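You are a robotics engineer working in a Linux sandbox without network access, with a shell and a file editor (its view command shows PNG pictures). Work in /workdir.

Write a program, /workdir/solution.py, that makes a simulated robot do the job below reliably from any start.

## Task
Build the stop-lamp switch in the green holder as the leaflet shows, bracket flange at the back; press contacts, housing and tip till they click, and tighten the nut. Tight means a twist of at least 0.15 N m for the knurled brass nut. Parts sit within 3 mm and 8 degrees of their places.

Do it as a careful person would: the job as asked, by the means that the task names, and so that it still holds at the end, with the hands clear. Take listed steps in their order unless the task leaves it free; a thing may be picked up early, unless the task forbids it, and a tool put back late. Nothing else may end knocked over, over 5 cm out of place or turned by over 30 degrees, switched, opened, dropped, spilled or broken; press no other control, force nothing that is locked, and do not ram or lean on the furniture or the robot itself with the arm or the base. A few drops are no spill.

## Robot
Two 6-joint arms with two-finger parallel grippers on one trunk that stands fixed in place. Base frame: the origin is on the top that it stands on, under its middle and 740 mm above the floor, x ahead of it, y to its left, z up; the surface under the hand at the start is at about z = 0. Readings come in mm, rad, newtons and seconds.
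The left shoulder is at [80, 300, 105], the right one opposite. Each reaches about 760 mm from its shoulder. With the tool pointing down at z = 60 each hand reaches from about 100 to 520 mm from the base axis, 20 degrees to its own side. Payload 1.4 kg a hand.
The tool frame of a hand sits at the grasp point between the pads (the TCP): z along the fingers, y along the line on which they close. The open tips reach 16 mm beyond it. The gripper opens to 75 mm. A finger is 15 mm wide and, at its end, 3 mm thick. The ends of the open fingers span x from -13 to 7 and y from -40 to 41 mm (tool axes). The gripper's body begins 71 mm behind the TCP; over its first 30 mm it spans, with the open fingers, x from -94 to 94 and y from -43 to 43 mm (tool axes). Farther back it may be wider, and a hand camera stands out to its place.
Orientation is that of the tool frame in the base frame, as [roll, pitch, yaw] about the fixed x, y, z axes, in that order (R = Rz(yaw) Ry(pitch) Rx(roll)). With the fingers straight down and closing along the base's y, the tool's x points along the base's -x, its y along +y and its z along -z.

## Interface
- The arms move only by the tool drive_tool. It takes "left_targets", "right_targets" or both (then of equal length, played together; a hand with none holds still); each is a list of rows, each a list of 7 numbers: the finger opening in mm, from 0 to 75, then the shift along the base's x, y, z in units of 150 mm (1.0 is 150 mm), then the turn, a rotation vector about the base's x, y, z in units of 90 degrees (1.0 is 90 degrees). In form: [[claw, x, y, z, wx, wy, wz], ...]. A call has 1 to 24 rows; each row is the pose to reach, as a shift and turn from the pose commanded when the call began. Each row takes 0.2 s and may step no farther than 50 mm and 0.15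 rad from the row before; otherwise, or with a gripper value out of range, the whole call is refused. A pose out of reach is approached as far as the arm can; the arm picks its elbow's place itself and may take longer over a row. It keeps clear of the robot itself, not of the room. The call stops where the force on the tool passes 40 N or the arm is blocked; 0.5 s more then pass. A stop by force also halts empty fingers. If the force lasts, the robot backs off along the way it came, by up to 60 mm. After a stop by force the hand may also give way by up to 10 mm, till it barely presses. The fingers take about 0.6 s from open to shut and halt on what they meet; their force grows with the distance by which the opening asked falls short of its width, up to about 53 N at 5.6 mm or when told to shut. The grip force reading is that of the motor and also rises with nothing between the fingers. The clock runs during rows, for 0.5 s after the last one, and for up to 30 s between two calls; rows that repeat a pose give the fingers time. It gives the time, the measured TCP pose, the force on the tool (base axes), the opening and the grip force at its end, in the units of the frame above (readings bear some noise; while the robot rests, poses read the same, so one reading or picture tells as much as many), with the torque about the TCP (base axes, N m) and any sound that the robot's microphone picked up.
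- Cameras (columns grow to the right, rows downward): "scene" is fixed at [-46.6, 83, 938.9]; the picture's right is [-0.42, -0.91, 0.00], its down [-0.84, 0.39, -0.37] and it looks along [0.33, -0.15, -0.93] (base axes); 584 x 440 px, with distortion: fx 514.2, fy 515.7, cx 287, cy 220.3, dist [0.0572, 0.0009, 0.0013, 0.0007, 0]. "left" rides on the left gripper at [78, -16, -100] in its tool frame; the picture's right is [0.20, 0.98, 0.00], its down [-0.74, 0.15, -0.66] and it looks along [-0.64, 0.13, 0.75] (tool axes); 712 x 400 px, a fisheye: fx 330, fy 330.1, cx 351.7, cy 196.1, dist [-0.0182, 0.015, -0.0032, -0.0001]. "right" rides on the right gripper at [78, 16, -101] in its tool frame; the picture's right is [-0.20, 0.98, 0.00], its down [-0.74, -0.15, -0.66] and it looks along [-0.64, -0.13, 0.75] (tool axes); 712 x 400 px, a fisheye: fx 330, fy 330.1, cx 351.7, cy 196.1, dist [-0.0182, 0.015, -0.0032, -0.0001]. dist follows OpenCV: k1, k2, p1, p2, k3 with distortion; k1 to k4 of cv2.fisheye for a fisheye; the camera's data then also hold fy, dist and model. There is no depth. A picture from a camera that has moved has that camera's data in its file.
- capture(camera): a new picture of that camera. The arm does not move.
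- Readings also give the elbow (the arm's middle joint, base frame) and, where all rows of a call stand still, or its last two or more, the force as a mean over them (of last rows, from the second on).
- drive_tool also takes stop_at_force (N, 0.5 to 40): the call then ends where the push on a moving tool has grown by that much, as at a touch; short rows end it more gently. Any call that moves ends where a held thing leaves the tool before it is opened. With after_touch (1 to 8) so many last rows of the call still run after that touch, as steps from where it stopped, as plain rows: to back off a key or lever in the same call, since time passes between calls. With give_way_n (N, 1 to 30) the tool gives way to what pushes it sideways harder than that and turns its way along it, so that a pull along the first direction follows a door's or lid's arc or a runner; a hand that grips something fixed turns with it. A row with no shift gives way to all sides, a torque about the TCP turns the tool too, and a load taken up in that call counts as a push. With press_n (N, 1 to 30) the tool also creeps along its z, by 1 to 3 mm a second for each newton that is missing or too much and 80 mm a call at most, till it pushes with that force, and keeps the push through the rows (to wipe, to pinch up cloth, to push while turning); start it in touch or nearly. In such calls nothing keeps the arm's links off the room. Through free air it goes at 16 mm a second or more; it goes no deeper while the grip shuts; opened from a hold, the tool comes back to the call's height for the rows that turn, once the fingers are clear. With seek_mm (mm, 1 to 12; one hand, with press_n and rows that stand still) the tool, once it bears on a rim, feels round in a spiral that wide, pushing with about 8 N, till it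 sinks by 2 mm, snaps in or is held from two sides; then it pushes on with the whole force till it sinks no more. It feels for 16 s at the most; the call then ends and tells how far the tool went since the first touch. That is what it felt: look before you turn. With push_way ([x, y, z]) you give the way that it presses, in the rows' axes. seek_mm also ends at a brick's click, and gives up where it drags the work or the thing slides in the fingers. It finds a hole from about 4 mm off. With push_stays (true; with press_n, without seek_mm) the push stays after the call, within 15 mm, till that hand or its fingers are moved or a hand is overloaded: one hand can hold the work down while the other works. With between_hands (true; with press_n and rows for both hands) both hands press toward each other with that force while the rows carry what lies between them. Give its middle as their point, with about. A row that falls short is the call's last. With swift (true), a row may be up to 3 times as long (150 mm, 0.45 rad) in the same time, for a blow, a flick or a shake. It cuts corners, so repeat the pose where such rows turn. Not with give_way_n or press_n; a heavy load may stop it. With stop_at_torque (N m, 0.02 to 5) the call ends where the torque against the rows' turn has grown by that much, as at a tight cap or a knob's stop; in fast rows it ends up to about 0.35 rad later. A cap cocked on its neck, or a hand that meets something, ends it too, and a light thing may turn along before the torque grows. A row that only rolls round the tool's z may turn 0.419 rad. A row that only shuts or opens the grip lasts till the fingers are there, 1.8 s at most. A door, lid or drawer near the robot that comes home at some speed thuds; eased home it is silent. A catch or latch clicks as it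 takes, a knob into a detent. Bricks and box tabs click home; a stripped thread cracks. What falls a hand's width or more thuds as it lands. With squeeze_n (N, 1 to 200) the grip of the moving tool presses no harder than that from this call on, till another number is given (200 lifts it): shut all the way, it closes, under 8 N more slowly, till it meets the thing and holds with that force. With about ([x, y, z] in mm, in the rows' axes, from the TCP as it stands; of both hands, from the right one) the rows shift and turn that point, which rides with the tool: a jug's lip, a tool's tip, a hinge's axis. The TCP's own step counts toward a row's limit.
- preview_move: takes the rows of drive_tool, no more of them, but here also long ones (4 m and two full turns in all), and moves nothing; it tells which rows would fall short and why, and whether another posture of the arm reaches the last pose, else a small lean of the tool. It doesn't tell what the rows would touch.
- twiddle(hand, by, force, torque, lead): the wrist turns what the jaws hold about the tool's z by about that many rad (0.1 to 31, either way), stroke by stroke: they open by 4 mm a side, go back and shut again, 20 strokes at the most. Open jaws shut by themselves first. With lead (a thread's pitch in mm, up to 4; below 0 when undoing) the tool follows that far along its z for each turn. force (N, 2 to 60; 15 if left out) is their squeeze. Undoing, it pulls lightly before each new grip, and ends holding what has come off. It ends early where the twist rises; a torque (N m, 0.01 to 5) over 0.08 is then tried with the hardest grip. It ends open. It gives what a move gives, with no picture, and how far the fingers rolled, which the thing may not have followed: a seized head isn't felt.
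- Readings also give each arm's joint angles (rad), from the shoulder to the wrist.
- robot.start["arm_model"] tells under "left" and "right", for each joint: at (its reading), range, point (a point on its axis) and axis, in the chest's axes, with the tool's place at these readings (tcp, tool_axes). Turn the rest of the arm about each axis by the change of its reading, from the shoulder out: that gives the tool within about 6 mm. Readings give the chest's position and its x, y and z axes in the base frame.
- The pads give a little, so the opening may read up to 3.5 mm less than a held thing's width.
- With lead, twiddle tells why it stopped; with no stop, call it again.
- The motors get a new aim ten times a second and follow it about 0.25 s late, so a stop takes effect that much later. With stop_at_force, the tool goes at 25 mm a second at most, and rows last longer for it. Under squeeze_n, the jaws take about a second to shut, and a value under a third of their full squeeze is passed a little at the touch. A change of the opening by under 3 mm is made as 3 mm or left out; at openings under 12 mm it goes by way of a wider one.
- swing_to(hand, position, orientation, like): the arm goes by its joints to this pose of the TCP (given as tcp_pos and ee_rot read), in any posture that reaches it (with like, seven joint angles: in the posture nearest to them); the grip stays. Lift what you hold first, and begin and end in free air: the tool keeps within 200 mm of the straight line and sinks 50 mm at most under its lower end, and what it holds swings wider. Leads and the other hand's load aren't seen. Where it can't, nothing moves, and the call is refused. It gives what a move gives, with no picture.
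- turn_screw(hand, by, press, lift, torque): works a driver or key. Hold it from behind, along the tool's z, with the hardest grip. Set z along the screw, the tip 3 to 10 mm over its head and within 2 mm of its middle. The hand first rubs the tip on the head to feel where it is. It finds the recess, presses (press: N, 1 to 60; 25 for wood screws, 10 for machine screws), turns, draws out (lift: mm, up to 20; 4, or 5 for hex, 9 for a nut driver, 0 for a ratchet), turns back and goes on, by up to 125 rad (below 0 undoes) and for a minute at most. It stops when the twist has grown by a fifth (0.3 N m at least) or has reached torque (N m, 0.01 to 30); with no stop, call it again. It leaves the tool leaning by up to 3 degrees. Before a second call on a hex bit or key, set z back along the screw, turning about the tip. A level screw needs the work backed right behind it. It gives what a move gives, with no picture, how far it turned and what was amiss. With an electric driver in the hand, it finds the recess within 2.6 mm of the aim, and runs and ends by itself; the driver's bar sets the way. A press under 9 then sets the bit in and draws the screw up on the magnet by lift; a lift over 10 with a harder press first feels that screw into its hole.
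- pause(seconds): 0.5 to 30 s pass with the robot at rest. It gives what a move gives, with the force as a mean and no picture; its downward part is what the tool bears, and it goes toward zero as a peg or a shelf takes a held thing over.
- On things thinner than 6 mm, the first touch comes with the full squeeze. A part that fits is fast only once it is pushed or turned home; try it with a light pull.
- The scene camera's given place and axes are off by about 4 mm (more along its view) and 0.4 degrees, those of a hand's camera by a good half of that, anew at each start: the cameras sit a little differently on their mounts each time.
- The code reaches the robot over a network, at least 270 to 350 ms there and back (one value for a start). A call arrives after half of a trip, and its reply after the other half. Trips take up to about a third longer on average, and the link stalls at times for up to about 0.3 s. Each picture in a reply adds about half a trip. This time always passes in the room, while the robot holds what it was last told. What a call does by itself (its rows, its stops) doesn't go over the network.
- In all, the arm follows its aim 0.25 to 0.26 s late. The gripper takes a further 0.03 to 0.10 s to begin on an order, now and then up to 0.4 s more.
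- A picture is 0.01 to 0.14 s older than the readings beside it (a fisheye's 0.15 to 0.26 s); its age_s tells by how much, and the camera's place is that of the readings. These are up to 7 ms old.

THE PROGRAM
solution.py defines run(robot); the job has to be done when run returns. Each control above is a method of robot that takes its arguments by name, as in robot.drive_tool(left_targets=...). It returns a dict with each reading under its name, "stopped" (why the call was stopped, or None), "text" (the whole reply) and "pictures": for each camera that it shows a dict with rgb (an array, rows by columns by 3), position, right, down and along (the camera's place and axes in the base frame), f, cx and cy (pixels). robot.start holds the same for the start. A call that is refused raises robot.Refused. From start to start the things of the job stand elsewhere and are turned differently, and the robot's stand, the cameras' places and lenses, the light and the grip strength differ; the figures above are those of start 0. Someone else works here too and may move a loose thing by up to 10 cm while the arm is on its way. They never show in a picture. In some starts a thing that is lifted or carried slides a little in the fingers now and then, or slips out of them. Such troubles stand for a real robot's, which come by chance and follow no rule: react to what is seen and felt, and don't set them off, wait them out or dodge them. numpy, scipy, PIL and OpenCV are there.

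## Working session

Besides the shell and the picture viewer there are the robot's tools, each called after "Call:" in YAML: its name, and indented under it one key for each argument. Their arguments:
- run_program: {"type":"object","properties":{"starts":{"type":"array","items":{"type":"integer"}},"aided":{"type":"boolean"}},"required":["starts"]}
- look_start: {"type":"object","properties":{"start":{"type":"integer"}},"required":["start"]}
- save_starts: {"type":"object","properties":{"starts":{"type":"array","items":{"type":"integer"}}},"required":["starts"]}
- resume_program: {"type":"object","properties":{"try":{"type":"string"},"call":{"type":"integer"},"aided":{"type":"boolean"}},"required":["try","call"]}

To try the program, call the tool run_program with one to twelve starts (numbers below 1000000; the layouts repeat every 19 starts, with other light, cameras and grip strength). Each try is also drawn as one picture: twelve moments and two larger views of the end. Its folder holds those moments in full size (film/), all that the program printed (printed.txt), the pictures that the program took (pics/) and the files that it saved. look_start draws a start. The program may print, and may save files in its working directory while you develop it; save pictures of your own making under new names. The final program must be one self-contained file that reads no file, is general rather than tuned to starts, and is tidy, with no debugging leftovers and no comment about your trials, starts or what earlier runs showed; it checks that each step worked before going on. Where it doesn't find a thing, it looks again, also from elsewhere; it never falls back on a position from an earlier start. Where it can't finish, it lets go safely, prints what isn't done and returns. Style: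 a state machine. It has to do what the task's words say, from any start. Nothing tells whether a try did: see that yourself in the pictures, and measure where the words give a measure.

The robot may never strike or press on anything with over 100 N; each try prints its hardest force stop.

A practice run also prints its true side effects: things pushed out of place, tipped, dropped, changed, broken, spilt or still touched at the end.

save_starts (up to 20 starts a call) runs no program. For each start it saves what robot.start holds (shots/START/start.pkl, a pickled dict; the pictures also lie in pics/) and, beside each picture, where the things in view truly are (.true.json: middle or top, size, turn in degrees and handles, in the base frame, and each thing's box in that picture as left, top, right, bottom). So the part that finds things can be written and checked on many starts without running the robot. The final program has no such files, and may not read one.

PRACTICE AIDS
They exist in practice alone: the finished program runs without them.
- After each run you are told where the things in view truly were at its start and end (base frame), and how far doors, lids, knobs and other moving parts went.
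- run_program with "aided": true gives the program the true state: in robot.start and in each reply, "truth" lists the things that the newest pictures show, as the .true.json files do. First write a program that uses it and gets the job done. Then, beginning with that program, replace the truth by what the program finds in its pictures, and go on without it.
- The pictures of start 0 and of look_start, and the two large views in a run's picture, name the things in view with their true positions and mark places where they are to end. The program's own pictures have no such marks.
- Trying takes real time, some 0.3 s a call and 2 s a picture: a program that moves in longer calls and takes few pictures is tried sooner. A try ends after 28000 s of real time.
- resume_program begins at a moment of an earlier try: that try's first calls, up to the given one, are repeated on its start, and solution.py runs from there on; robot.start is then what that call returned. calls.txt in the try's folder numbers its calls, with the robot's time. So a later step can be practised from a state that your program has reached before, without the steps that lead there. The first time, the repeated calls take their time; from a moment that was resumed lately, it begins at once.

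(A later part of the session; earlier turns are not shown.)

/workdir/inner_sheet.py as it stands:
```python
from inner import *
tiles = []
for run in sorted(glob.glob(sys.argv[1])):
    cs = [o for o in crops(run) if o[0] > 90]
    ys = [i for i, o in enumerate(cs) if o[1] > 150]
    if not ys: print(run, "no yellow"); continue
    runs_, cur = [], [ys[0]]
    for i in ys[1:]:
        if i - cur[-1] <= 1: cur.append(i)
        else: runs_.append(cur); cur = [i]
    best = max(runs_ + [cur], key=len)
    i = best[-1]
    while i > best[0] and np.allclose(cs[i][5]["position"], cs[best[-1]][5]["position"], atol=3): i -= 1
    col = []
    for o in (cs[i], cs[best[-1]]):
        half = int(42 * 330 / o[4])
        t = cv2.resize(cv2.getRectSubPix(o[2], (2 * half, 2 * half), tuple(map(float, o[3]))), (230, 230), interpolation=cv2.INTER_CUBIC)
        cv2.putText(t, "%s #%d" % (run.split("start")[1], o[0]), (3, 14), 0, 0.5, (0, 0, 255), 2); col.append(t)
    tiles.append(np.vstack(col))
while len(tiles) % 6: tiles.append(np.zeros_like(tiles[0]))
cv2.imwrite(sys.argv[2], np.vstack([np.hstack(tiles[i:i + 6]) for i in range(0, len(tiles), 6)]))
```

Call:
run_program:
  starts: [950000,950001,950003,950004,950006,950007,950008,950009,950010,950013,950015,950017]

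```text
start 950000: the program ran to its end; ended at 1323 s after 745 calls; force stops 0; side effects: none; picture: runs/047_start950000/film.png
truly, at the start (base frame, mm): white terminal base middle [326.0, 42.0, 14.0], turned -48.0 degrees; steel spring middle [312.0, -24.0, 7.0], turned 172.0 degrees; yellow slider middle [349.0, -142.0, 8.0], turned -131.0 degrees; black plunger middle [297.0, -14.0, 20.0], turned -107.0 degrees; pedal bracket middle [216.0, -108.0, 2.0], turned 18.0 degrees; steel washer middle [265.0, -223.0, 6.0], turned -98.0 degrees; blue switch housing middle [300.0, -320.0, 26.0], turned 179.0 degrees; knurled brass nut middle [157.0, -307.0, 5.0], turned -72.0 degrees; red rubber tip middle [428.0, -273.0, 6.0], turned 157.0 degrees; fifth switch plunger middle [405.0, 286.0, 31.0], slid to 0.0 (shut 0.0, open 8.0); white door switch middle [402.0, 287.0, 8.0], turned -20.0 degrees; sixth switch plunger middle [406.0, 225.0, 31.0], slid to 0.0 (shut 0.0, open 8.0); third switch plunger middle [325.0, 286.0, 31.0], slid to 0.0 (shut 0.0, open 8.0); white door switch middle [402.0, 224.0, 8.0], turned 7.0 degrees; white door switch middle [322.0, 287.0, 8.0], turned -20.0 degrees; fourth switch plunger middle [326.0, 224.0, 31.0], slid to 0.0 (shut 0.0, open 8.0)
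truly, at the end (base frame, mm): white terminal base middle [318.0, -80.0, 25.0], turned 89.0 degrees; black plunger middle [318.0, -80.0, 69.0], turned -175.0 degrees; pedal bracket middle [319.0, -80.0, 51.0], turned -91.0 degrees; steel washer middle [317.0, -80.0, 63.0], turned 79.0 degrees; blue switch housing middle [318.0, -80.0, 51.0], turned -90.0 degrees; knurled brass nut middle [318.0, -80.0, 69.0], turned -128.0 degrees; red rubber tip middle [318.0, -80.0, 88.0], turned 128.0 degrees; first switch plunger middle [246.0, 289.0, 31.0], slid to 0.0 (shut 0.0, open 8.0); white door switch middle [242.0, 289.0, 8.0], turned 13.0 degrees; third switch plunger middle [325.0, 286.0, 31.0], slid to 0.0 (shut 0.0, open 8.0); white door switch middle [322.0, 287.0, 8.0], turned -20.0 degrees; second switch plunger middle [246.0, 224.0, 31.0], slid to 0.0 (shut 0.0, open 8.0); white door switch middle [242.0, 224.0, 8.0], turned 1.0 degrees; fourth switch plunger middle [326.0, 224.0, 31.0], slid to 0.0 (shut 0.0, open 8.0); white door switch middle [322.0, 224.0, 8.0], turned -4.0 degrees; fifth switch plunger middle [405.0, 286.0, 31.0], slid to 0.0 (shut 0.0, open 8.0)
truly, parts that move: fifth switch plunger slides from 0 (shut) to 8 (open) mm: 0 at the start, 0 to 0 on the way, 0 at the end; sixth switch plunger slides from 0 (shut) to 8 (open) mm: 0 at the start, 0 to 0 on the way, 0 at the end; third switch plunger slides from 0 (shut) to 8 (open) mm: 0 at the start, 0 to 0 on the way, 0 at the end; fourth switch plunger slides from 0 (shut) to 8 (open) mm: 0 at the start, 0 to 0 on the way, 0 at the end; first switch plunger slides from 0 (shut) to 8 (open) mm: 0 at the start, 0 to 0 on the way, 0 at the end; second switch plunger slides from 0 (shut) to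 8 (open) mm: 0 at the start, 0 to 0 on the way, 0 at the end
nut: tightened with 0.24 N m
The switch is built.

start 950001: the program ran to its end; ended at 1353 s after 763 calls; force stops 0; side effects: none; picture: runs/047_start950001/film.png
truly, at the start (base frame, mm): white terminal base middle [363.0, -43.0, 14.0], turned 69.0 degrees; steel spring middle [358.0, 44.0, 7.0], turned 178.0 degrees; yellow slider middle [410.0, 160.0, 8.0], turned -40.0 degrees; black plunger middle [309.0, -36.0, 28.0], turned -43.0 degrees; pedal bracket middle [106.0, -115.0, 2.0], turned 40.0 degrees; steel washer middle [270.0, -228.0, 6.0], turned -99.0 degrees; brass contact middle [263.0, 97.0, 20.0], turned -90.0 degrees; blue switch housing middle [247.0, -88.0, 26.0], turned -145.0 degrees; knurled brass nut middle [326.0, -176.0, 5.0], turned 153.0 degrees; red rubber tip middle [317.0, -325.0, 6.0], turned 109.0 degrees; fifth switch plunger middle [405.0, 286.0, 31.0], slid to 0.0 (shut 0.0, open 8.0); white door switch middle [402.0, 287.0, 8.0], turned -20.0 degrees; sixth switch plunger middle [406.0, 225.0, 31.0], slid to 0.0 (shut 0.0, open 8.0); third switch plunger middle [325.0, 286.0, 31.0], slid to 0.0 (shut 0.0, open 8.0); white door switch middle [402.0, 224.0, 8.0], turned 7.0 degrees; white door switch middle [322.0, 287.0, 8.0], turned -20.0 degrees
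truly, at the end (base frame, mm): white terminal base middle [318.0, -80.0, 25.0], turned 90.0 degrees; black plunger middle [318.0, -80.0, 69.0], turned -106.0 degrees; pedal bracket middle [320.0, -80.0, 51.0], turned -94.0 degrees; steel washer middle [318.0, -80.0, 63.0], turned -75.0 degrees; blue switch housing middle [318.0, -80.0, 51.0], turned -90.0 degrees; knurled brass nut middle [318.0, -80.0, 69.0], turned 33.0 degrees; red rubber tip middle [318.0, -80.0, 88.0], turned -71.0 degrees; first switch plunger middle [246.0, 289.0, 31.0], slid to 0.0 (shut 0.0, open 8.0); white door switch middle [242.0, 289.0, 8.0], turned 13.0 degrees; third switch plunger middle [325.0, 286.0, 31.0], slid to 0.0 (shut 0.0, open 8.0); white door switch middle [322.0, 287.0, 8.0], turned -20.0 degrees; second switch plunger middle [246.0, 224.0, 31.0], slid to 0.0 (shut 0.0, open 8.0); white door switch middle [242.0, 224.0, 8.0], turned 1.0 degrees; fourth switch plunger middle [326.0, 224.0, 31.0], slid to 0.0 (shut 0.0, open 8.0); white door switch middle [322.0, 224.0, 8.0], turned -4.0 degrees; fifth switch plunger middle [405.0, 286.0, 31.0], slid to 0.0 (shut 0.0, open 8.0)
truly, parts that move: fifth switch plunger slides from 0 (shut) to 8 (open) mm: 0 at the start, 0 to 0 on the way, 0 at the end; sixth switch plunger slides from 0 (shut) to 8 (open) mm: 0 at the start, 0 to 0 on the way, 0 at the end; third switch plunger slides from 0 (shut) to 8 (open) mm: 0 at the start, 0 to 0 on the way, 0 at the end; first switch plunger slides from 0 (shut) to 8 (open) mm: 0 at the start, 0 to 0 on the way, 0 at the end; second switch plunger slides from 0 (shut) to 8 (open) mm: 0 at the start, 0 to 0 on the way, 0 at the end; fourth switch plunger slides from 0 (shut) to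 8 (open) mm: 0 at the start, 0 to 0 on the way, 0 at the end
nut: tightened with 0.20 N m
The switch is built.

start 950003: the program ran to its end; ended at 1410 s after 770 calls; force stops 0; side effects: none; picture: runs/047_start950003/film.png
truly, at the start (base frame, mm): white terminal base middle [186.0, -186.0, 14.0], turned -16.0 degrees; steel spring middle [255.0, -49.0, 7.0], turned -43.0 degrees; yellow slider middle [213.0, 143.0, 8.0], turned 58.0 degrees; black plunger middle [409.0, -145.0, 20.0], turned -74.0 degrees; pedal bracket middle [321.0, 13.0, 2.0], turned -171.0 degrees; steel washer middle [261.0, -227.0, 6.0], turned -88.0 degrees; brass contact middle [263.0, 97.0, 20.0], turned -90.0 degrees; brass contact middle [263.0, 59.0, 20.0], turned -90.0 degrees; blue switch housing middle [390.0, 104.0, 26.0], turned -85.0 degrees; knurled brass nut middle [314.0, -338.0, 5.0], turned 99.0 degrees; red rubber tip middle [334.0, 101.0, 6.0], turned 12.0 degrees; fifth switch plunger middle [405.0, 286.0, 31.0], slid to 0.0 (shut 0.0, open 8.0); white door switch middle [402.0, 287.0, 8.0], turned -20.0 degrees; sixth switch plunger middle [406.0, 225.0, 31.0], slid to 0.0 (shut 0.0, open 8.0); third switch plunger middle [325.0, 286.0, 31.0], slid to 0.0 (shut 0.0, open 8.0); white door switch middle [402.0, 224.0, 8.0], turned 7.0 degrees
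truly, at the end (base frame, mm): white terminal base middle [318.0, -80.0, 25.0], turned 89.0 degrees; black plunger middle [318.0, -80.0, 69.0], turned -111.0 degrees; pedal bracket middle [320.0, -80.0, 51.0], turned -96.0 degrees; steel washer middle [318.0, -80.0, 63.0], turned 96.0 degrees; blue switch housing middle [318.0, -80.0, 51.0], turned -91.0 degrees; knurled brass nut middle [318.0, -80.0, 69.0], turned 23.0 degrees; red rubber tip middle [318.0, -80.0, 88.0], turned 146.0 degrees; first switch plunger middle [246.0, 289.0, 31.0], slid to 0.0 (shut 0.0, open 8.0); white door switch middle [242.0, 289.0, 8.0], turned 13.0 degrees; white door switch middle [322.0, 287.0, 8.0], turned -20.0 degrees; white door switch middle [242.0, 224.0, 8.0], turned 1.0 degrees; fourth switch plunger middle [326.0, 224.0, 31.0], slid to 0.0 (shut 0.0, open 8.0); white door switch middle [322.0, 224.0, 8.0], turned -4.0 degrees; white door switch middle [402.0, 287.0, 8.0], turned -20.0 degrees; sixth switch plunger middle [406.0, 225.0, 31.0], slid to 0.0 (shut 0.0, open 8.0); white door switch middle [402.0, 224.0, 8.0], turned 7.0 degrees
truly, parts that move: fifth switch plunger slides from 0 (shut) to 8 (open) mm: 0 at the start, 0 to 0 on the way, 0 at the end; sixth switch plunger slides from 0 (shut) to 8 (open) mm: 0 at the start, 0 to 0 on the way, 0 at the end; third switch plunger slides from 0 (shut) to 8 (open) mm: 0 at the start, 0 to 0 on the way, 0 at the end; first switch plunger slides from 0 (shut) to 8 (open) mm: 0 at the start, 0 to 0 on the way, 0 at the end; second switch plunger slides from 0 (shut) to 8 (open) mm: 0 at the start, 0 to 0 on the way, 0 at the end; fourth switch plunger slides from 0 (shut) to 8 (open) mm: 0 at the start, 0 to 0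 on the way, 0 at the end
nut: tightened with 0.20 N m
The switch is built.

start 950004: the program ran to its end; ended at 1576 s after 880 calls; force stops 0; side effects: none; picture: runs/047_start950004/film.png
truly, at the start (base frame, mm): white terminal base middle [259.0, -76.0, 14.0], turned -100.0 degrees; steel spring middle [449.0, 103.0, 7.0], turned -69.0 degrees; yellow slider middle [339.0, 132.0, 8.0], turned -16.0 degrees; black plunger middle [318.0, -292.0, 20.0], turned -94.0 degrees; pedal bracket middle [157.0, -112.0, 2.0], turned -68.0 degrees; steel washer middle [263.0, -247.0, 18.0], turned -90.0 degrees; blue switch housing middle [274.0, -378.0, 26.0], turned -118.0 degrees; knurled brass nut middle [350.0, -153.0, 5.0], turned -120.0 degrees; red rubber tip middle [375.0, 8.0, 6.0], turned -87.0 degrees; fifth switch plunger middle [405.0, 286.0, 31.0], slid to 0.0 (shut 0.0, open 8.0); white door switch middle [402.0, 287.0, 8.0], turned -20.0 degrees; sixth switch plunger middle [406.0, 225.0, 31.0], slid to 0.0 (shut 0.0, open 8.0); third switch plunger middle [325.0, 286.0, 31.0], slid to 0.0 (shut 0.0, open 8.0); white door switch middle [402.0, 224.0, 8.0], turned 7.0 degrees; white door switch middle [322.0, 287.0, 8.0], turned -20.0 degrees; fourth switch plunger middle [326.0, 224.0, 31.0], slid to 0.0 (shut 0.0, open 8.0)
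truly, at the end (base frame, mm): white terminal base middle [318.0, -80.0, 25.0], turned -90.0 degrees; black plunger middle [318.0, -80.0, 69.0], turned -167.0 degrees; pedal bracket middle [320.0, -80.0, 51.0], turned -94.0 degrees; steel washer middle [318.0, -80.0, 63.0], turned -94.0 degrees; blue switch housing middle [318.0, -80.0, 51.0], turned 90.0 degrees; knurled brass nut middle [318.0, -80.0, 69.0], turned 167.0 degrees; red rubber tip middle [318.0, -80.0, 88.0], turned -149.0 degrees; first switch plunger middle [246.0, 289.0, 31.0], slid to 0.0 (shut 0.0, open 8.0); white door switch middle [242.0, 289.0, 8.0], turned 13.0 degrees; third switch plunger middle [325.0, 286.0, 31.0], slid to 0.0 (shut 0.0, open 8.0); white door switch middle [322.0, 287.0, 8.0], turned -20.0 degrees; second switch plunger middle [246.0, 224.0, 31.0], slid to 0.0 (shut 0.0, open 8.0); white door switch middle [242.0, 224.0, 8.0], turned 1.0 degrees; fourth switch plunger middle [326.0, 224.0, 31.0], slid to 0.0 (shut 0.0, open 8.0); white door switch middle [322.0, 224.0, 8.0], turned -4.0 degrees; fifth switch plunger middle [405.0, 286.0, 31.0], slid to 0.0 (shut 0.0, open 8.0)
truly, parts that move: fifth switch plunger slides from 0 (shut) to 8 (open) mm: 0 at the start, 0 to 0 on the way, 0 at the end; sixth switch plunger slides from 0 (shut) to 8 (open) mm: 0 at the start, 0 to 0 on the way, 0 at the end; third switch plunger slides from 0 (shut) to 8 (open) mm: 0 at the start, 0 to 0 on the way, 0 at the end; fourth switch plunger slides from 0 (shut) to 8 (open) mm: 0 at the start, 0 to 0 on the way, 0 at the end; first switch plunger slides from 0 (shut) to 8 (open) mm: 0 at the start, 0 to 0 on the way, 0 at the end; second switch plunger slides from 0 (shut) to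 8 (open) mm: 0 at the start, 0 to 0 on the way, 0 at the end
nut: tightened with 0.24 N m
The switch is built.

start 950006: the program ran to its end; ended at 1543 s after 840 calls; force stops 0; side effects: none; picture: runs/047_start950006/film.png
truly, at the start (base frame, mm): white terminal base middle [345.0, 119.0, 14.0], turned -23.0 degrees; steel spring middle [279.0, 172.0, 7.0], turned 12.0 degrees; yellow slider middle [76.0, 24.0, 8.0], turned -22.0 degrees; black plunger middle [173.0, -118.0, 20.0], turned -170.0 degrees; pedal bracket middle [96.0, -122.0, 2.0], turned 20.0 degrees; steel washer middle [213.0, -247.0, 18.0], turned -90.0 degrees; blue switch housing middle [323.0, -260.0, 26.0], turned 56.0 degrees; knurled brass nut middle [278.0, -139.0, 5.0], turned -159.0 degrees; red rubber tip middle [267.0, -296.0, 6.0], turned 91.0 degrees; fifth switch plunger middle [355.0, 286.0, 31.0], slid to 0.0 (shut 0.0, open 8.0); white door switch middle [352.0, 287.0, 8.0], turned -20.0 degrees; sixth switch plunger middle [356.0, 225.0, 31.0], slid to 0.0 (shut 0.0, open 8.0); white door switch middle [352.0, 224.0, 8.0], turned 7.0 degrees; leaflet middle [513.0, -189.0, 133.0], turned -94.0 degrees; third switch plunger middle [275.0, 286.0, 31.0], slid to 0.0 (shut 0.0, open 8.0); white door switch middle [272.0, 287.0, 8.0], turned -20.0 degrees
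truly, at the end (base frame, mm): white terminal base middle [268.0, -80.0, 25.0], turned -91.0 degrees; black plunger middle [268.0, -80.0, 69.0], turned 166.0 degrees; pedal bracket middle [270.0, -80.0, 51.0], turned -95.0 degrees; steel washer middle [268.0, -80.0, 63.0], turned -90.0 degrees; blue switch housing middle [268.0, -80.0, 51.0], turned 89.0 degrees; knurled brass nut middle [268.0, -80.0, 69.0], turned -171.0 degrees; red rubber tip middle [268.0, -80.0, 88.0], turned -14.0 degrees; third switch plunger middle [275.0, 286.0, 31.0], slid to 0.0 (shut 0.0, open 8.0); white door switch middle [272.0, 287.0, 8.0], turned -20.0 degrees; fifth switch plunger middle [355.0, 286.0, 31.0], slid to 0.0 (shut 0.0, open 8.0); white door switch middle [352.0, 287.0, 8.0], turned -20.0 degrees; fourth switch plunger middle [276.0, 224.0, 31.0], slid to 0.0 (shut 0.0, open 8.0); second switch plunger middle [196.0, 224.0, 31.0], slid to 0.0 (shut 0.0, open 8.0); white door switch middle [272.0, 224.0, 8.0], turned -4.0 degrees; white door switch middle [192.0, 224.0, 8.0], turned 1.0 degrees; sixth switch plunger middle [356.0, 225.0, 31.0], slid to 0.0 (shut 0.0, open 8.0)
truly, parts that move: fifth switch plunger slides from 0 (shut) to 8 (open) mm: 0 at the start, 0 to 0 on the way, 0 at the end; sixth switch plunger slides from 0 (shut) to 8 (open) mm: 0 at the start, 0 to 0 on the way, 0 at the end; third switch plunger slides from 0 (shut) to 8 (open) mm: 0 at the start, 0 to 0 on the way, 0 at the end; fourth switch plunger slides from 0 (shut) to 8 (open) mm: 0 at the start, 0 to 0 on the way, 0 at the end; second switch plunger slides from 0 (shut) to 8 (open) mm: 0 at the start, 0 to 0 on the way, 0 at the end; first switch plunger slides from 0 (shut) to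 8 (open) mm: 0 at the start, 0 to 0 on the way, 0 at the end
nut: tightened with 0.23 N m
The switch is built.

start 950007: the program ran to its end; ended at 1448 s after 805 calls; force stops 0; side effects: none; picture: runs/047_start950007/film.png
truly, at the start (base frame, mm): white terminal base middle [137.0, 34.0, 14.0], turned 5.0 degrees; steel spring middle [370.0, -63.0, 7.0], turned -131.0 degrees; yellow slider middle [363.0, 79.0, 8.0], turned 59.0 degrees; black plunger middle [247.0, 180.0, 20.0], turned -62.0 degrees; pedal bracket middle [165.0, -180.0, 2.0], turned 136.0 degrees; steel washer middle [264.0, -210.0, 6.0], turned -87.0 degrees; blue switch housing middle [246.0, -88.0, 26.0], turned 48.0 degrees; knurled brass nut middle [332.0, -282.0, 5.0], turned -93.0 degrees; red rubber tip middle [340.0, 12.0, 6.0], turned 91.0 degrees; fifth switch plunger middle [405.0, 286.0, 31.0], slid to 0.0 (shut 0.0, open 8.0); white door switch middle [402.0, 287.0, 8.0], turned -20.0 degrees; sixth switch plunger middle [406.0, 225.0, 31.0], slid to 0.0 (shut 0.0, open 8.0); third switch plunger middle [325.0, 286.0, 31.0], slid to 0.0 (shut 0.0, open 8.0); white door switch middle [402.0, 224.0, 8.0], turned 7.0 degrees; white door switch middle [322.0, 287.0, 8.0], turned -20.0 degrees; fourth switch plunger middle [326.0, 224.0, 31.0], slid to 0.0 (shut 0.0, open 8.0)
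truly, at the end (base frame, mm): white terminal base middle [318.0, -80.0, 25.0], turned -91.0 degrees; black plunger middle [318.0, -79.0, 69.0], turned -170.0 degrees; pedal bracket middle [320.0, -80.0, 51.0], turned -96.0 degrees; steel washer middle [318.0, -80.0, 63.0], turned -70.0 degrees; blue switch housing middle [318.0, -80.0, 51.0], turned 88.0 degrees; knurled brass nut middle [318.0, -80.0, 69.0], turned 162.0 degrees; red rubber tip middle [318.0, -79.0, 88.0], turned 46.0 degrees; first switch plunger middle [246.0, 289.0, 31.0], slid to 0.0 (shut 0.0, open 8.0); white door switch middle [242.0, 289.0, 8.0], turned 13.0 degrees; third switch plunger middle [325.0, 286.0, 31.0], slid to 0.0 (shut 0.0, open 8.0); white door switch middle [322.0, 287.0, 8.0], turned -20.0 degrees; second switch plunger middle [246.0, 224.0, 31.0], slid to 0.0 (shut 0.0, open 8.0); white door switch middle [242.0, 224.0, 8.0], turned 1.0 degrees; fourth switch plunger middle [326.0, 224.0, 31.0], slid to 0.0 (shut 0.0, open 8.0); white door switch middle [322.0, 224.0, 8.0], turned -4.0 degrees; fifth switch plunger middle [405.0, 286.0, 31.0], slid to 0.0 (shut 0.0, open 8.0)
truly, parts that move: fifth switch plunger slides from 0 (shut) to 8 (open) mm: 0 at the start, 0 to 0 on the way, 0 at the end; sixth switch plunger slides from 0 (shut) to 8 (open) mm: 0 at the start, 0 to 0 on the way, 0 at the end; third switch plunger slides from 0 (shut) to 8 (open) mm: 0 at the start, 0 to 0 on the way, 0 at the end; fourth switch plunger slides from 0 (shut) to 8 (open) mm: 0 at the start, 0 to 0 on the way, 0 at the end; first switch plunger slides from 0 (shut) to 8 (open) mm: 0 at the start, 0 to 0 on the way, 0 at the end; second switch plunger slides from 0 (shut) to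 8 (open) mm: 0 at the start, 0 to 0 on the way, 0 at the end
nut: tightened with 0.21 N m
The switch is built.

start 950008: the program ran to its end; ended at 1567 s after 903 calls; force stops 0; side effects: none; picture: runs/047_start950008/film.png
truly, at the start (base frame, mm): white terminal base middle [381.0, -145.0, 14.0], turned 73.0 degrees; yellow slider middle [238.0, -59.0, 8.0], turned 90.0 degrees; black plunger middle [277.0, -165.0, 25.0], turned 65.0 degrees; pedal bracket middle [128.0, -170.0, 2.0], turned -97.0 degrees; steel washer middle [263.0, -246.0, 18.0], turned -91.0 degrees; brass contact middle [263.0, 97.0, 20.0], turned -90.0 degrees; blue switch housing middle [313.0, -315.0, 26.0], turned 113.0 degrees; knurled brass nut middle [164.0, -72.0, 5.0], turned -149.0 degrees; red rubber tip middle [330.0, -257.0, 6.0], turned 143.0 degrees; fifth switch plunger middle [405.0, 286.0, 31.0], slid to 0.0 (shut 0.0, open 8.0); white door switch middle [402.0, 287.0, 8.0], turned -20.0 degrees; sixth switch plunger middle [406.0, 225.0, 31.0], slid to 0.0 (shut 0.0, open 8.0); third switch plunger middle [325.0, 286.0, 31.0], slid to 0.0 (shut 0.0, open 8.0); white door switch middle [402.0, 224.0, 8.0], turned 7.0 degrees; white door switch middle [322.0, 287.0, 8.0], turned -20.0 degrees; fourth switch plunger middle [326.0, 224.0, 31.0], slid to 0.0 (shut 0.0, open 8.0)
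truly, at the end (base frame, mm): white terminal base middle [318.0, -80.0, 25.0], turned 90.0 degrees; black plunger middle [319.0, -80.0, 69.0], turned -73.0 degrees; pedal bracket middle [320.0, -80.0, 51.0], turned -92.0 degrees; steel washer middle [319.0, -80.0, 63.0], turned -118.0 degrees; blue switch housing middle [318.0, -80.0, 51.0], turned 89.0 degrees; knurled brass nut middle [318.0, -80.0, 69.0], turned 38.0 degrees; red rubber tip middle [319.0, -80.0, 88.0], turned 37.0 degrees; first switch plunger middle [246.0, 289.0, 31.0], slid to 0.0 (shut 0.0, open 8.0); white door switch middle [242.0, 289.0, 8.0], turned 13.0 degrees; third switch plunger middle [325.0, 286.0, 31.0], slid to 0.0 (shut 0.0, open 8.0); white door switch middle [322.0, 287.0, 8.0], turned -20.0 degrees; second switch plunger middle [246.0, 224.0, 31.0], slid to 0.0 (shut 0.0, open 8.0); white door switch middle [242.0, 224.0, 8.0], turned 1.0 degrees; fourth switch plunger middle [326.0, 224.0, 31.0], slid to 0.0 (shut 0.0, open 8.0); white door switch middle [322.0, 224.0, 8.0], turned -4.0 degrees; fifth switch plunger middle [405.0, 286.0, 31.0], slid to 0.0 (shut 0.0, open 8.0)
truly, parts that move: fifth switch plunger slides from 0 (shut) to 8 (open) mm: 0 at the start, 0 to 0 on the way, 0 at the end; sixth switch plunger slides from 0 (shut) to 8 (open) mm: 0 at the start, 0 to 0 on the way, 0 at the end; third switch plunger slides from 0 (shut) to 8 (open) mm: 0 at the start, 0 to 0 on the way, 0 at the end; fourth switch plunger slides from 0 (shut) to 8 (open) mm: 0 at the start, 0 to 0 on the way, 0 at the end; first switch plunger slides from 0 (shut) to 8 (open) mm: 0 at the start, 0 to 0 on the way, 0 at the end; second switch plunger slides from 0 (shut) to 8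 (open) mm: 0 at the start, 0 to 0 on the way, 0 at the end
washer: it stops short of its seat
nut: tightened with 0.21 N m
The switch is built.

start 950009: the program ran to its end; ended at 1559 s after 825 calls; force stops 0; side effects: none; picture: runs/047_start950009/film.png
truly, at the start (base frame, mm): white terminal base middle [243.0, 171.0, 14.0], turned 35.0 degrees; steel spring middle [325.0, 124.0, 7.0], turned 8.0 degrees; yellow slider middle [177.0, 44.0, 8.0], turned -138.0 degrees; black plunger middle [331.0, -12.0, 20.0], turned -156.0 degrees; pedal bracket middle [285.0, -192.0, 17.0], turned -47.0 degrees; steel washer middle [263.0, -247.0, 18.0], turned -90.0 degrees; brass contact middle [263.0, 97.0, 20.0], turned -90.0 degrees; brass contact middle [263.0, 59.0, 20.0], turned -90.0 degrees; blue switch housing middle [159.0, -251.0, 26.0], turned -142.0 degrees; knurled brass nut middle [416.0, -218.0, 5.0], turned 135.0 degrees; red rubber tip middle [346.0, 70.0, 6.0], turned -24.0 degrees; fifth switch plunger middle [405.0, 286.0, 31.0], slid to 0.0 (shut 0.0, open 8.0); white door switch middle [402.0, 287.0, 8.0], turned -20.0 degrees; sixth switch plunger middle [406.0, 225.0, 31.0], slid to 0.0 (shut 0.0, open 8.0); third switch plunger middle [325.0, 286.0, 31.0], slid to 0.0 (shut 0.0, open 8.0); white door switch middle [402.0, 224.0, 8.0], turned 7.0 degrees
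truly, at the end (base frame, mm): white terminal base middle [318.0, -80.0, 25.0], turned 91.0 degrees; black plunger middle [319.0, -80.0, 69.0], turned 113.0 degrees; pedal bracket middle [320.0, -80.0, 51.0], turned -94.0 degrees; steel washer middle [318.0, -80.0, 63.0], turned -116.0 degrees; blue switch housing middle [318.0, -80.0, 51.0], turned 91.0 degrees; knurled brass nut middle [318.0, -80.0, 69.0], turned 82.0 degrees; red rubber tip middle [319.0, -80.0, 88.0], turned -68.0 degrees; first switch plunger middle [246.0, 289.0, 31.0], slid to 0.0 (shut 0.0, open 8.0); white door switch middle [242.0, 289.0, 8.0], turned 13.0 degrees; white door switch middle [322.0, 287.0, 8.0], turned -20.0 degrees; white door switch middle [242.0, 224.0, 8.0], turned 1.0 degrees; fourth switch plunger middle [326.0, 224.0, 31.0], slid to 0.0 (shut 0.0, open 8.0); white door switch middle [322.0, 224.0, 8.0], turned -4.0 degrees; white door switch middle [402.0, 287.0, 8.0], turned -20.0 degrees; white door switch middle [402.0, 224.0, 8.0], turned 7.0 degrees; leaflet middle [557.0, 430.0, 133.0], turned -90.0 degrees
truly, parts that move: fifth switch plunger slides from 0 (shut) to 8 (open) mm: 0 at the start, 0 to 0 on the way, 0 at the end; sixth switch plunger slides from 0 (shut) to 8 (open) mm: 0 at the start, 0 to 0 on the way, 0 at the end; third switch plunger slides from 0 (shut) to 8 (open) mm: 0 at the start, 0 to 0 on the way, 0 at the end; first switch plunger slides from 0 (shut) to 8 (open) mm: 0 at the start, 0 to 0 on the way, 0 at the end; second switch plunger slides from 0 (shut) to 8 (open) mm: 0 at the start, 0 to 0 on the way, 0 at the end; fourth switch plunger slides from 0 (shut) to 8 (open) mm: 0 at the start, 0 to 0 on the way, 0 at the end
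nut: tightened with 0.20 N m
The switch is built.

start 950010: the program ran to its end; ended at 1360 s after 751 calls; force stops 0; side effects: none; picture: runs/047_start950010/film.png
truly, at the start (base frame, mm): white terminal base middle [137.0, -133.0, 14.0], turned -171.0 degrees; yellow slider middle [149.0, 71.0, 8.0], turned 91.0 degrees; black plunger middle [405.0, -180.0, 20.0], turned -51.0 degrees; pedal bracket middle [319.0, -175.0, 2.0], turned -159.0 degrees; steel washer middle [263.0, -247.0, 18.0], turned -90.0 degrees; blue switch housing middle [170.0, -219.0, 26.0], turned 40.0 degrees; knurled brass nut middle [228.0, -126.0, 5.0], turned 160.0 degrees; red rubber tip middle [334.0, -249.0, 6.0], turned -4.0 degrees; fifth switch plunger middle [405.0, 286.0, 31.0], slid to 0.0 (shut 0.0, open 8.0); white door switch middle [402.0, 287.0, 8.0], turned -20.0 degrees; sixth switch plunger middle [406.0, 225.0, 31.0], slid to 0.0 (shut 0.0, open 8.0); third switch plunger middle [325.0, 286.0, 31.0], slid to 0.0 (shut 0.0, open 8.0); white door switch middle [402.0, 224.0, 8.0], turned 7.0 degrees; white door switch middle [322.0, 287.0, 8.0], turned -20.0 degrees; fourth switch plunger middle [326.0, 224.0, 31.0], slid to 0.0 (shut 0.0, open 8.0); white door switch middle [322.0, 224.0, 8.0], turned -4.0 degrees
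truly, at the end (base frame, mm): white terminal base middle [318.0, -80.0, 25.0], turned 88.0 degrees; black plunger middle [318.0, -80.0, 69.0], turned -49.0 degrees; pedal bracket middle [320.0, -80.0, 51.0], turned -95.0 degrees; steel washer middle [318.0, -80.0, 63.0], turned -114.0 degrees; blue switch housing middle [318.0, -80.0, 51.0], turned 89.0 degrees; knurled brass nut middle [318.0, -80.0, 69.0], turned -111.0 degrees; red rubber tip middle [318.0, -80.0, 88.0], turned -63.0 degrees; white door switch middle [242.0, 289.0, 8.0], turned 13.0 degrees; white door switch middle [322.0, 287.0, 8.0], turned -20.0 degrees; white door switch middle [242.0, 224.0, 8.0], turned 1.0 degrees; white door switch middle [322.0, 224.0, 8.0], turned -4.0 degrees; white door switch middle [402.0, 287.0, 8.0], turned -20.0 degrees; white door switch middle [402.0, 224.0, 8.0], turned 7.0 degrees; leaflet middle [557.0, 430.0, 133.0], turned -90.0 degrees; leaflet middle [568.0, -77.0, 133.0], turned -82.0 degrees
truly, parts that move: fifth switch plunger slides from 0 (shut) to 8 (open) mm: 0 at the start, 0 to 0 on the way, 0 at the end; sixth switch plunger slides from 0 (shut) to 8 (open) mm: 0 at the start, 0 to 0 on the way, 0 at the end; third switch plunger slides from 0 (shut) to 8 (open) mm: 0 at the start, 0 to 0 on the way, 0 at the end; fourth switch plunger slides from 0 (shut) to 8 (open) mm: 0 at the start, 0 to 0 on the way, 0 at the end; first switch plunger slides from 0 (shut) to 8 (open) mm: 0 at the start, 0 to 0 on the way, 0 at the end; second switch plunger slides from 0 (shut) to 8 (open) mm: 0 at the start, 0 to 0 on the way, 0 at the end
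nut: tightened with 0.21 N m
The switch is built.

start 950013: the program ran to its end; ended at 1344 s after 759 calls; force stops 0; side effects: none; picture: runs/047_start950013/film.png
truly, at the start (base frame, mm): white terminal base middle [370.0, 87.0, 14.0], turned 98.0 degrees; steel spring middle [192.0, -129.0, 7.0], turned -74.0 degrees; yellow slider middle [289.0, 144.0, 8.0], turned -20.0 degrees; black plunger middle [300.0, -49.0, 28.0], turned -161.0 degrees; pedal bracket middle [276.0, -321.0, 2.0], turned -143.0 degrees; steel washer middle [266.0, -222.0, 6.0], turned -97.0 degrees; blue switch housing middle [243.0, -92.0, 26.0], turned 59.0 degrees; knurled brass nut middle [155.0, -100.0, 5.0], turned -92.0 degrees; red rubber tip middle [194.0, 48.0, 6.0], turned -149.0 degrees; fifth switch plunger middle [405.0, 286.0, 31.0], slid to 0.0 (shut 0.0, open 8.0); white door switch middle [402.0, 287.0, 8.0], turned -20.0 degrees; sixth switch plunger middle [406.0, 225.0, 31.0], slid to 0.0 (shut 0.0, open 8.0); third switch plunger middle [325.0, 286.0, 31.0], slid to 0.0 (shut 0.0, open 8.0); white door switch middle [402.0, 224.0, 8.0], turned 7.0 degrees; white door switch middle [322.0, 287.0, 8.0], turned -20.0 degrees; fourth switch plunger middle [326.0, 224.0, 31.0], slid to 0.0 (shut 0.0, open 8.0)
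truly, at the end (base frame, mm): white terminal base middle [318.0, -80.0, 25.0], turned 88.0 degrees; black plunger middle [318.0, -79.0, 69.0], turned 73.0 degrees; pedal bracket middle [319.0, -80.0, 51.0], turned -92.0 degrees; steel washer middle [318.0, -80.0, 63.0], turned -106.0 degrees; blue switch housing middle [318.0, -80.0, 51.0], turned -91.0 degrees; knurled brass nut middle [318.0, -80.0, 69.0], turned -149.0 degrees; red rubber tip middle [318.0, -79.0, 88.0], turned 21.0 degrees; first switch plunger middle [246.0, 289.0, 31.0], slid to 0.0 (shut 0.0, open 8.0); white door switch middle [242.0, 289.0, 8.0], turned 13.0 degrees; third switch plunger middle [325.0, 286.0, 31.0], slid to 0.0 (shut 0.0, open 8.0); white door switch middle [322.0, 287.0, 8.0], turned -20.0 degrees; second switch plunger middle [246.0, 224.0, 31.0], slid to 0.0 (shut 0.0, open 8.0); white door switch middle [242.0, 224.0, 8.0], turned 1.0 degrees; fourth switch plunger middle [326.0, 224.0, 31.0], slid to 0.0 (shut 0.0, open 8.0); white door switch middle [322.0, 224.0, 8.0], turned -4.0 degrees; fifth switch plunger middle [405.0, 286.0, 31.0], slid to 0.0 (shut 0.0, open 8.0)
truly, parts that move: fifth switch plunger slides from 0 (shut) to 8 (open) mm: 0 at the start, 0 to 0 on the way, 0 at the end; sixth switch plunger slides from 0 (shut) to 8 (open) mm: 0 at the start, 0 to 0 on the way, 0 at the end; third switch plunger slides from 0 (shut) to 8 (open) mm: 0 at the start, 0 to 0 on the way, 0 at the end; fourth switch plunger slides from 0 (shut) to 8 (open) mm: 0 at the start, 0 to 0 on the way, 0 at the end; first switch plunger slides from 0 (shut) to 8 (open) mm: 0 at the start, 0 to 0 on the way, 0 at the end; second switch plunger slides from 0 (shut) to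 8 (open) mm: 0 at the start, 0 to 0 on the way, 0 at the end
nut: tightened with 0.22 N m
The switch is built.

start 950015: the program ran to its end; ended at 1388 s after 772 calls; force stops 0; side effects: none; picture: runs/047_start950015/film.png
truly, at the start (base frame, mm): white terminal base middle [322.0, 72.0, 14.0], turned 134.0 degrees; steel spring middle [281.0, -27.0, 7.0], turned 176.0 degrees; yellow slider middle [276.0, -119.0, 8.0], turned 22.0 degrees; black plunger middle [188.0, -45.0, 20.0], turned -148.0 degrees; pedal bracket middle [250.0, -350.0, 2.0], turned -81.0 degrees; steel washer middle [255.0, -215.0, 6.0], turned -98.0 degrees; brass contact middle [263.0, 97.0, 20.0], turned -90.0 degrees; brass contact middle [263.0, 59.0, 20.0], turned -90.0 degrees; blue switch housing middle [361.0, -6.0, 26.0], turned -106.0 degrees; knurled brass nut middle [322.0, -384.0, 5.0], turned -147.0 degrees; red rubber tip middle [177.0, -168.0, 6.0], turned -14.0 degrees; fifth switch plunger middle [405.0, 286.0, 31.0], slid to 0.0 (shut 0.0, open 8.0); white door switch middle [402.0, 287.0, 8.0], turned -20.0 degrees; sixth switch plunger middle [406.0, 225.0, 31.0], slid to 0.0 (shut 0.0, open 8.0); third switch plunger middle [325.0, 286.0, 31.0], slid to 0.0 (shut 0.0, open 8.0); white door switch middle [402.0, 224.0, 8.0], turned 7.0 degrees
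truly, at the end (base frame, mm): white terminal base middle [318.0, -80.0, 25.0], turned -91.0 degrees; black plunger middle [318.0, -80.0, 69.0], turned 73.0 degrees; pedal bracket middle [320.0, -80.0, 51.0], turned -95.0 degrees; steel washer middle [318.0, -80.0, 63.0], turned -137.0 degrees; blue switch housing middle [318.0, -80.0, 51.0], turned -91.0 degrees; knurled brass nut middle [318.0, -80.0, 69.0], turned 88.0 degrees; red rubber tip middle [318.0, -80.0, 88.0], turned -150.0 degrees; sixth switch plunger middle [406.0, 225.0, 31.0], slid to 0.0 (shut 0.0, open 8.0); white door switch middle [402.0, 224.0, 8.0], turned 7.0 degrees; leaflet middle [524.0, -156.0, 133.0], turned -87.0 degrees; leaflet middle [557.0, 430.0, 133.0], turned -90.0 degrees
truly, parts that move: fifth switch plunger slides from 0 (shut) to 8 (open) mm: 0 at the start, 0 to 0 on the way, 0 at the end; sixth switch plunger slides from 0 (shut) to 8 (open) mm: 0 at the start, 0 to 0 on the way, 0 at the end; third switch plunger slides from 0 (shut) to 8 (open) mm: 0 at the start, 0 to 0 on the way, 0 at the end; first switch plunger slides from 0 (shut) to 8 (open) mm: 0 at the start, 0 to 0 on the way, 0 at the end; second switch plunger slides from 0 (shut) to 8 (open) mm: 0 at the start, 0 to 0 on the way, 0 at the end; fourth switch plunger slides from 0 (shut) to 8 (open) mm: 0 at the start, 0 to 0 on the way, 0 at the end
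nut: tightened with 0.21 N m
The switch is built.

start 950017: the program ran to its end; ended at 1466 s after 832 calls; force stops 0; side effects: none; picture: runs/047_start950017/film.png
truly, at the start (base frame, mm): white terminal base middle [74.0, 91.0, 14.0], turned -136.0 degrees; yellow slider middle [325.0, 88.0, 8.0], turned 29.0 degrees; black plunger middle [254.0, 107.0, 20.0], turned -179.0 degrees; pedal bracket middle [103.0, -116.0, 2.0], turned -126.0 degrees; steel washer middle [210.0, -213.0, 6.0], turned -81.0 degrees; blue switch housing middle [302.0, -8.0, 26.0], turned -17.0 degrees; knurled brass nut middle [252.0, -348.0, 5.0], turned 17.0 degrees; red rubber tip middle [316.0, -138.0, 6.0], turned 86.0 degrees; fifth switch plunger middle [355.0, 286.0, 31.0], slid to 0.0 (shut 0.0, open 8.0); white door switch middle [352.0, 287.0, 8.0], turned -20.0 degrees; sixth switch plunger middle [356.0, 225.0, 31.0], slid to 0.0 (shut 0.0, open 8.0); white door switch middle [352.0, 224.0, 8.0], turned 7.0 degrees; third switch plunger middle [275.0, 286.0, 31.0], slid to 0.0 (shut 0.0, open 8.0); white door switch middle [272.0, 287.0, 8.0], turned -20.0 degrees; leaflet middle [507.0, 430.0, 133.0], turned -90.0 degrees; fourth switch plunger middle [276.0, 224.0, 31.0], slid to 0.0 (shut 0.0, open 8.0)
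truly, at the end (base frame, mm): white terminal base middle [268.0, -80.0, 25.0], turned 89.0 degrees; black plunger middle [268.0, -80.0, 69.0], turned -45.0 degrees; pedal bracket middle [270.0, -80.0, 51.0], turned -95.0 degrees; steel washer middle [267.0, -80.0, 63.0], turned -108.0 degrees; blue switch housing middle [268.0, -80.0, 51.0], turned 89.0 degrees; knurled brass nut middle [268.0, -80.0, 69.0], turned -54.0 degrees; red rubber tip middle [268.0, -80.0, 88.0], turned 100.0 degrees; third switch plunger middle [275.0, 286.0, 31.0], slid to 0.0 (shut 0.0, open 8.0); white door switch middle [272.0, 287.0, 8.0], turned -20.0 degrees; white door switch middle [192.0, 289.0, 8.0], turned 13.0 degrees; fifth switch plunger middle [355.0, 286.0, 31.0], slid to 0.0 (shut 0.0, open 8.0); white door switch middle [352.0, 287.0, 8.0], turned -20.0 degrees; fourth switch plunger middle [276.0, 224.0, 31.0], slid to 0.0 (shut 0.0, open 8.0); white door switch middle [272.0, 224.0, 8.0], turned -4.0 degrees; white door switch middle [192.0, 224.0, 8.0], turned 1.0 degrees; sixth switch plunger middle [356.0, 225.0, 31.0], slid to 0.0 (shut 0.0, open 8.0)
truly, parts that move: fifth switch plunger slides from 0 (shut) to 8 (open) mm: 0 at the start, 0 to 0 on the way, 0 at the end; sixth switch plunger slides from 0 (shut) to 8 (open) mm: 0 at the start, 0 to 0 on the way, 0 at the end; third switch plunger slides from 0 (shut) to 8 (open) mm: 0 at the start, 0 to 0 on the way, 0 at the end; fourth switch plunger slides from 0 (shut) to 8 (open) mm: 0 at the start, 0 to 0 on the way, 0 at the end; first switch plunger slides from 0 (shut) to 8 (open) mm: 0 at the start, 0 to 0 on the way, 0 at the end; second switch plunger slides from 0 (shut) to 8 (open) mm: 0 at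 the start, 0 to 0 on the way, 0 at the end
nut: tightened with 0.21 N m
The switch is built.
```

```bash
cd /workdir && python3 inner_sheet.py 'runs/047_*' v/a.png; cmp solution.py bak/final_15.py && cmp solution.py runs/047_start950017/solution.py && echo unchanged; grep -c "open(\|pickle\|# dev" solution.py
```

```text
unchanged
0
```

View /workdir/v/a.png

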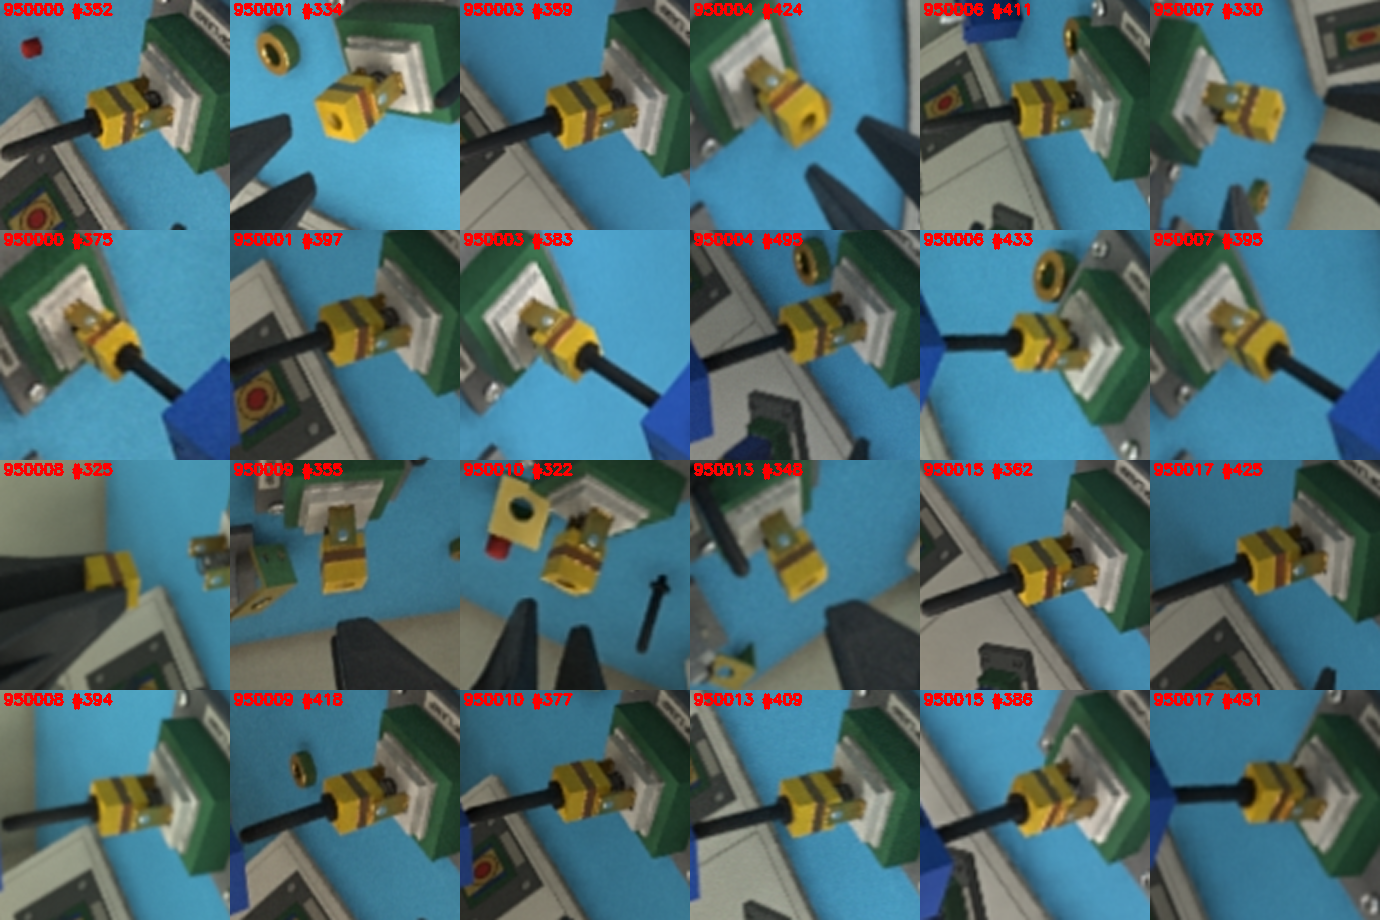

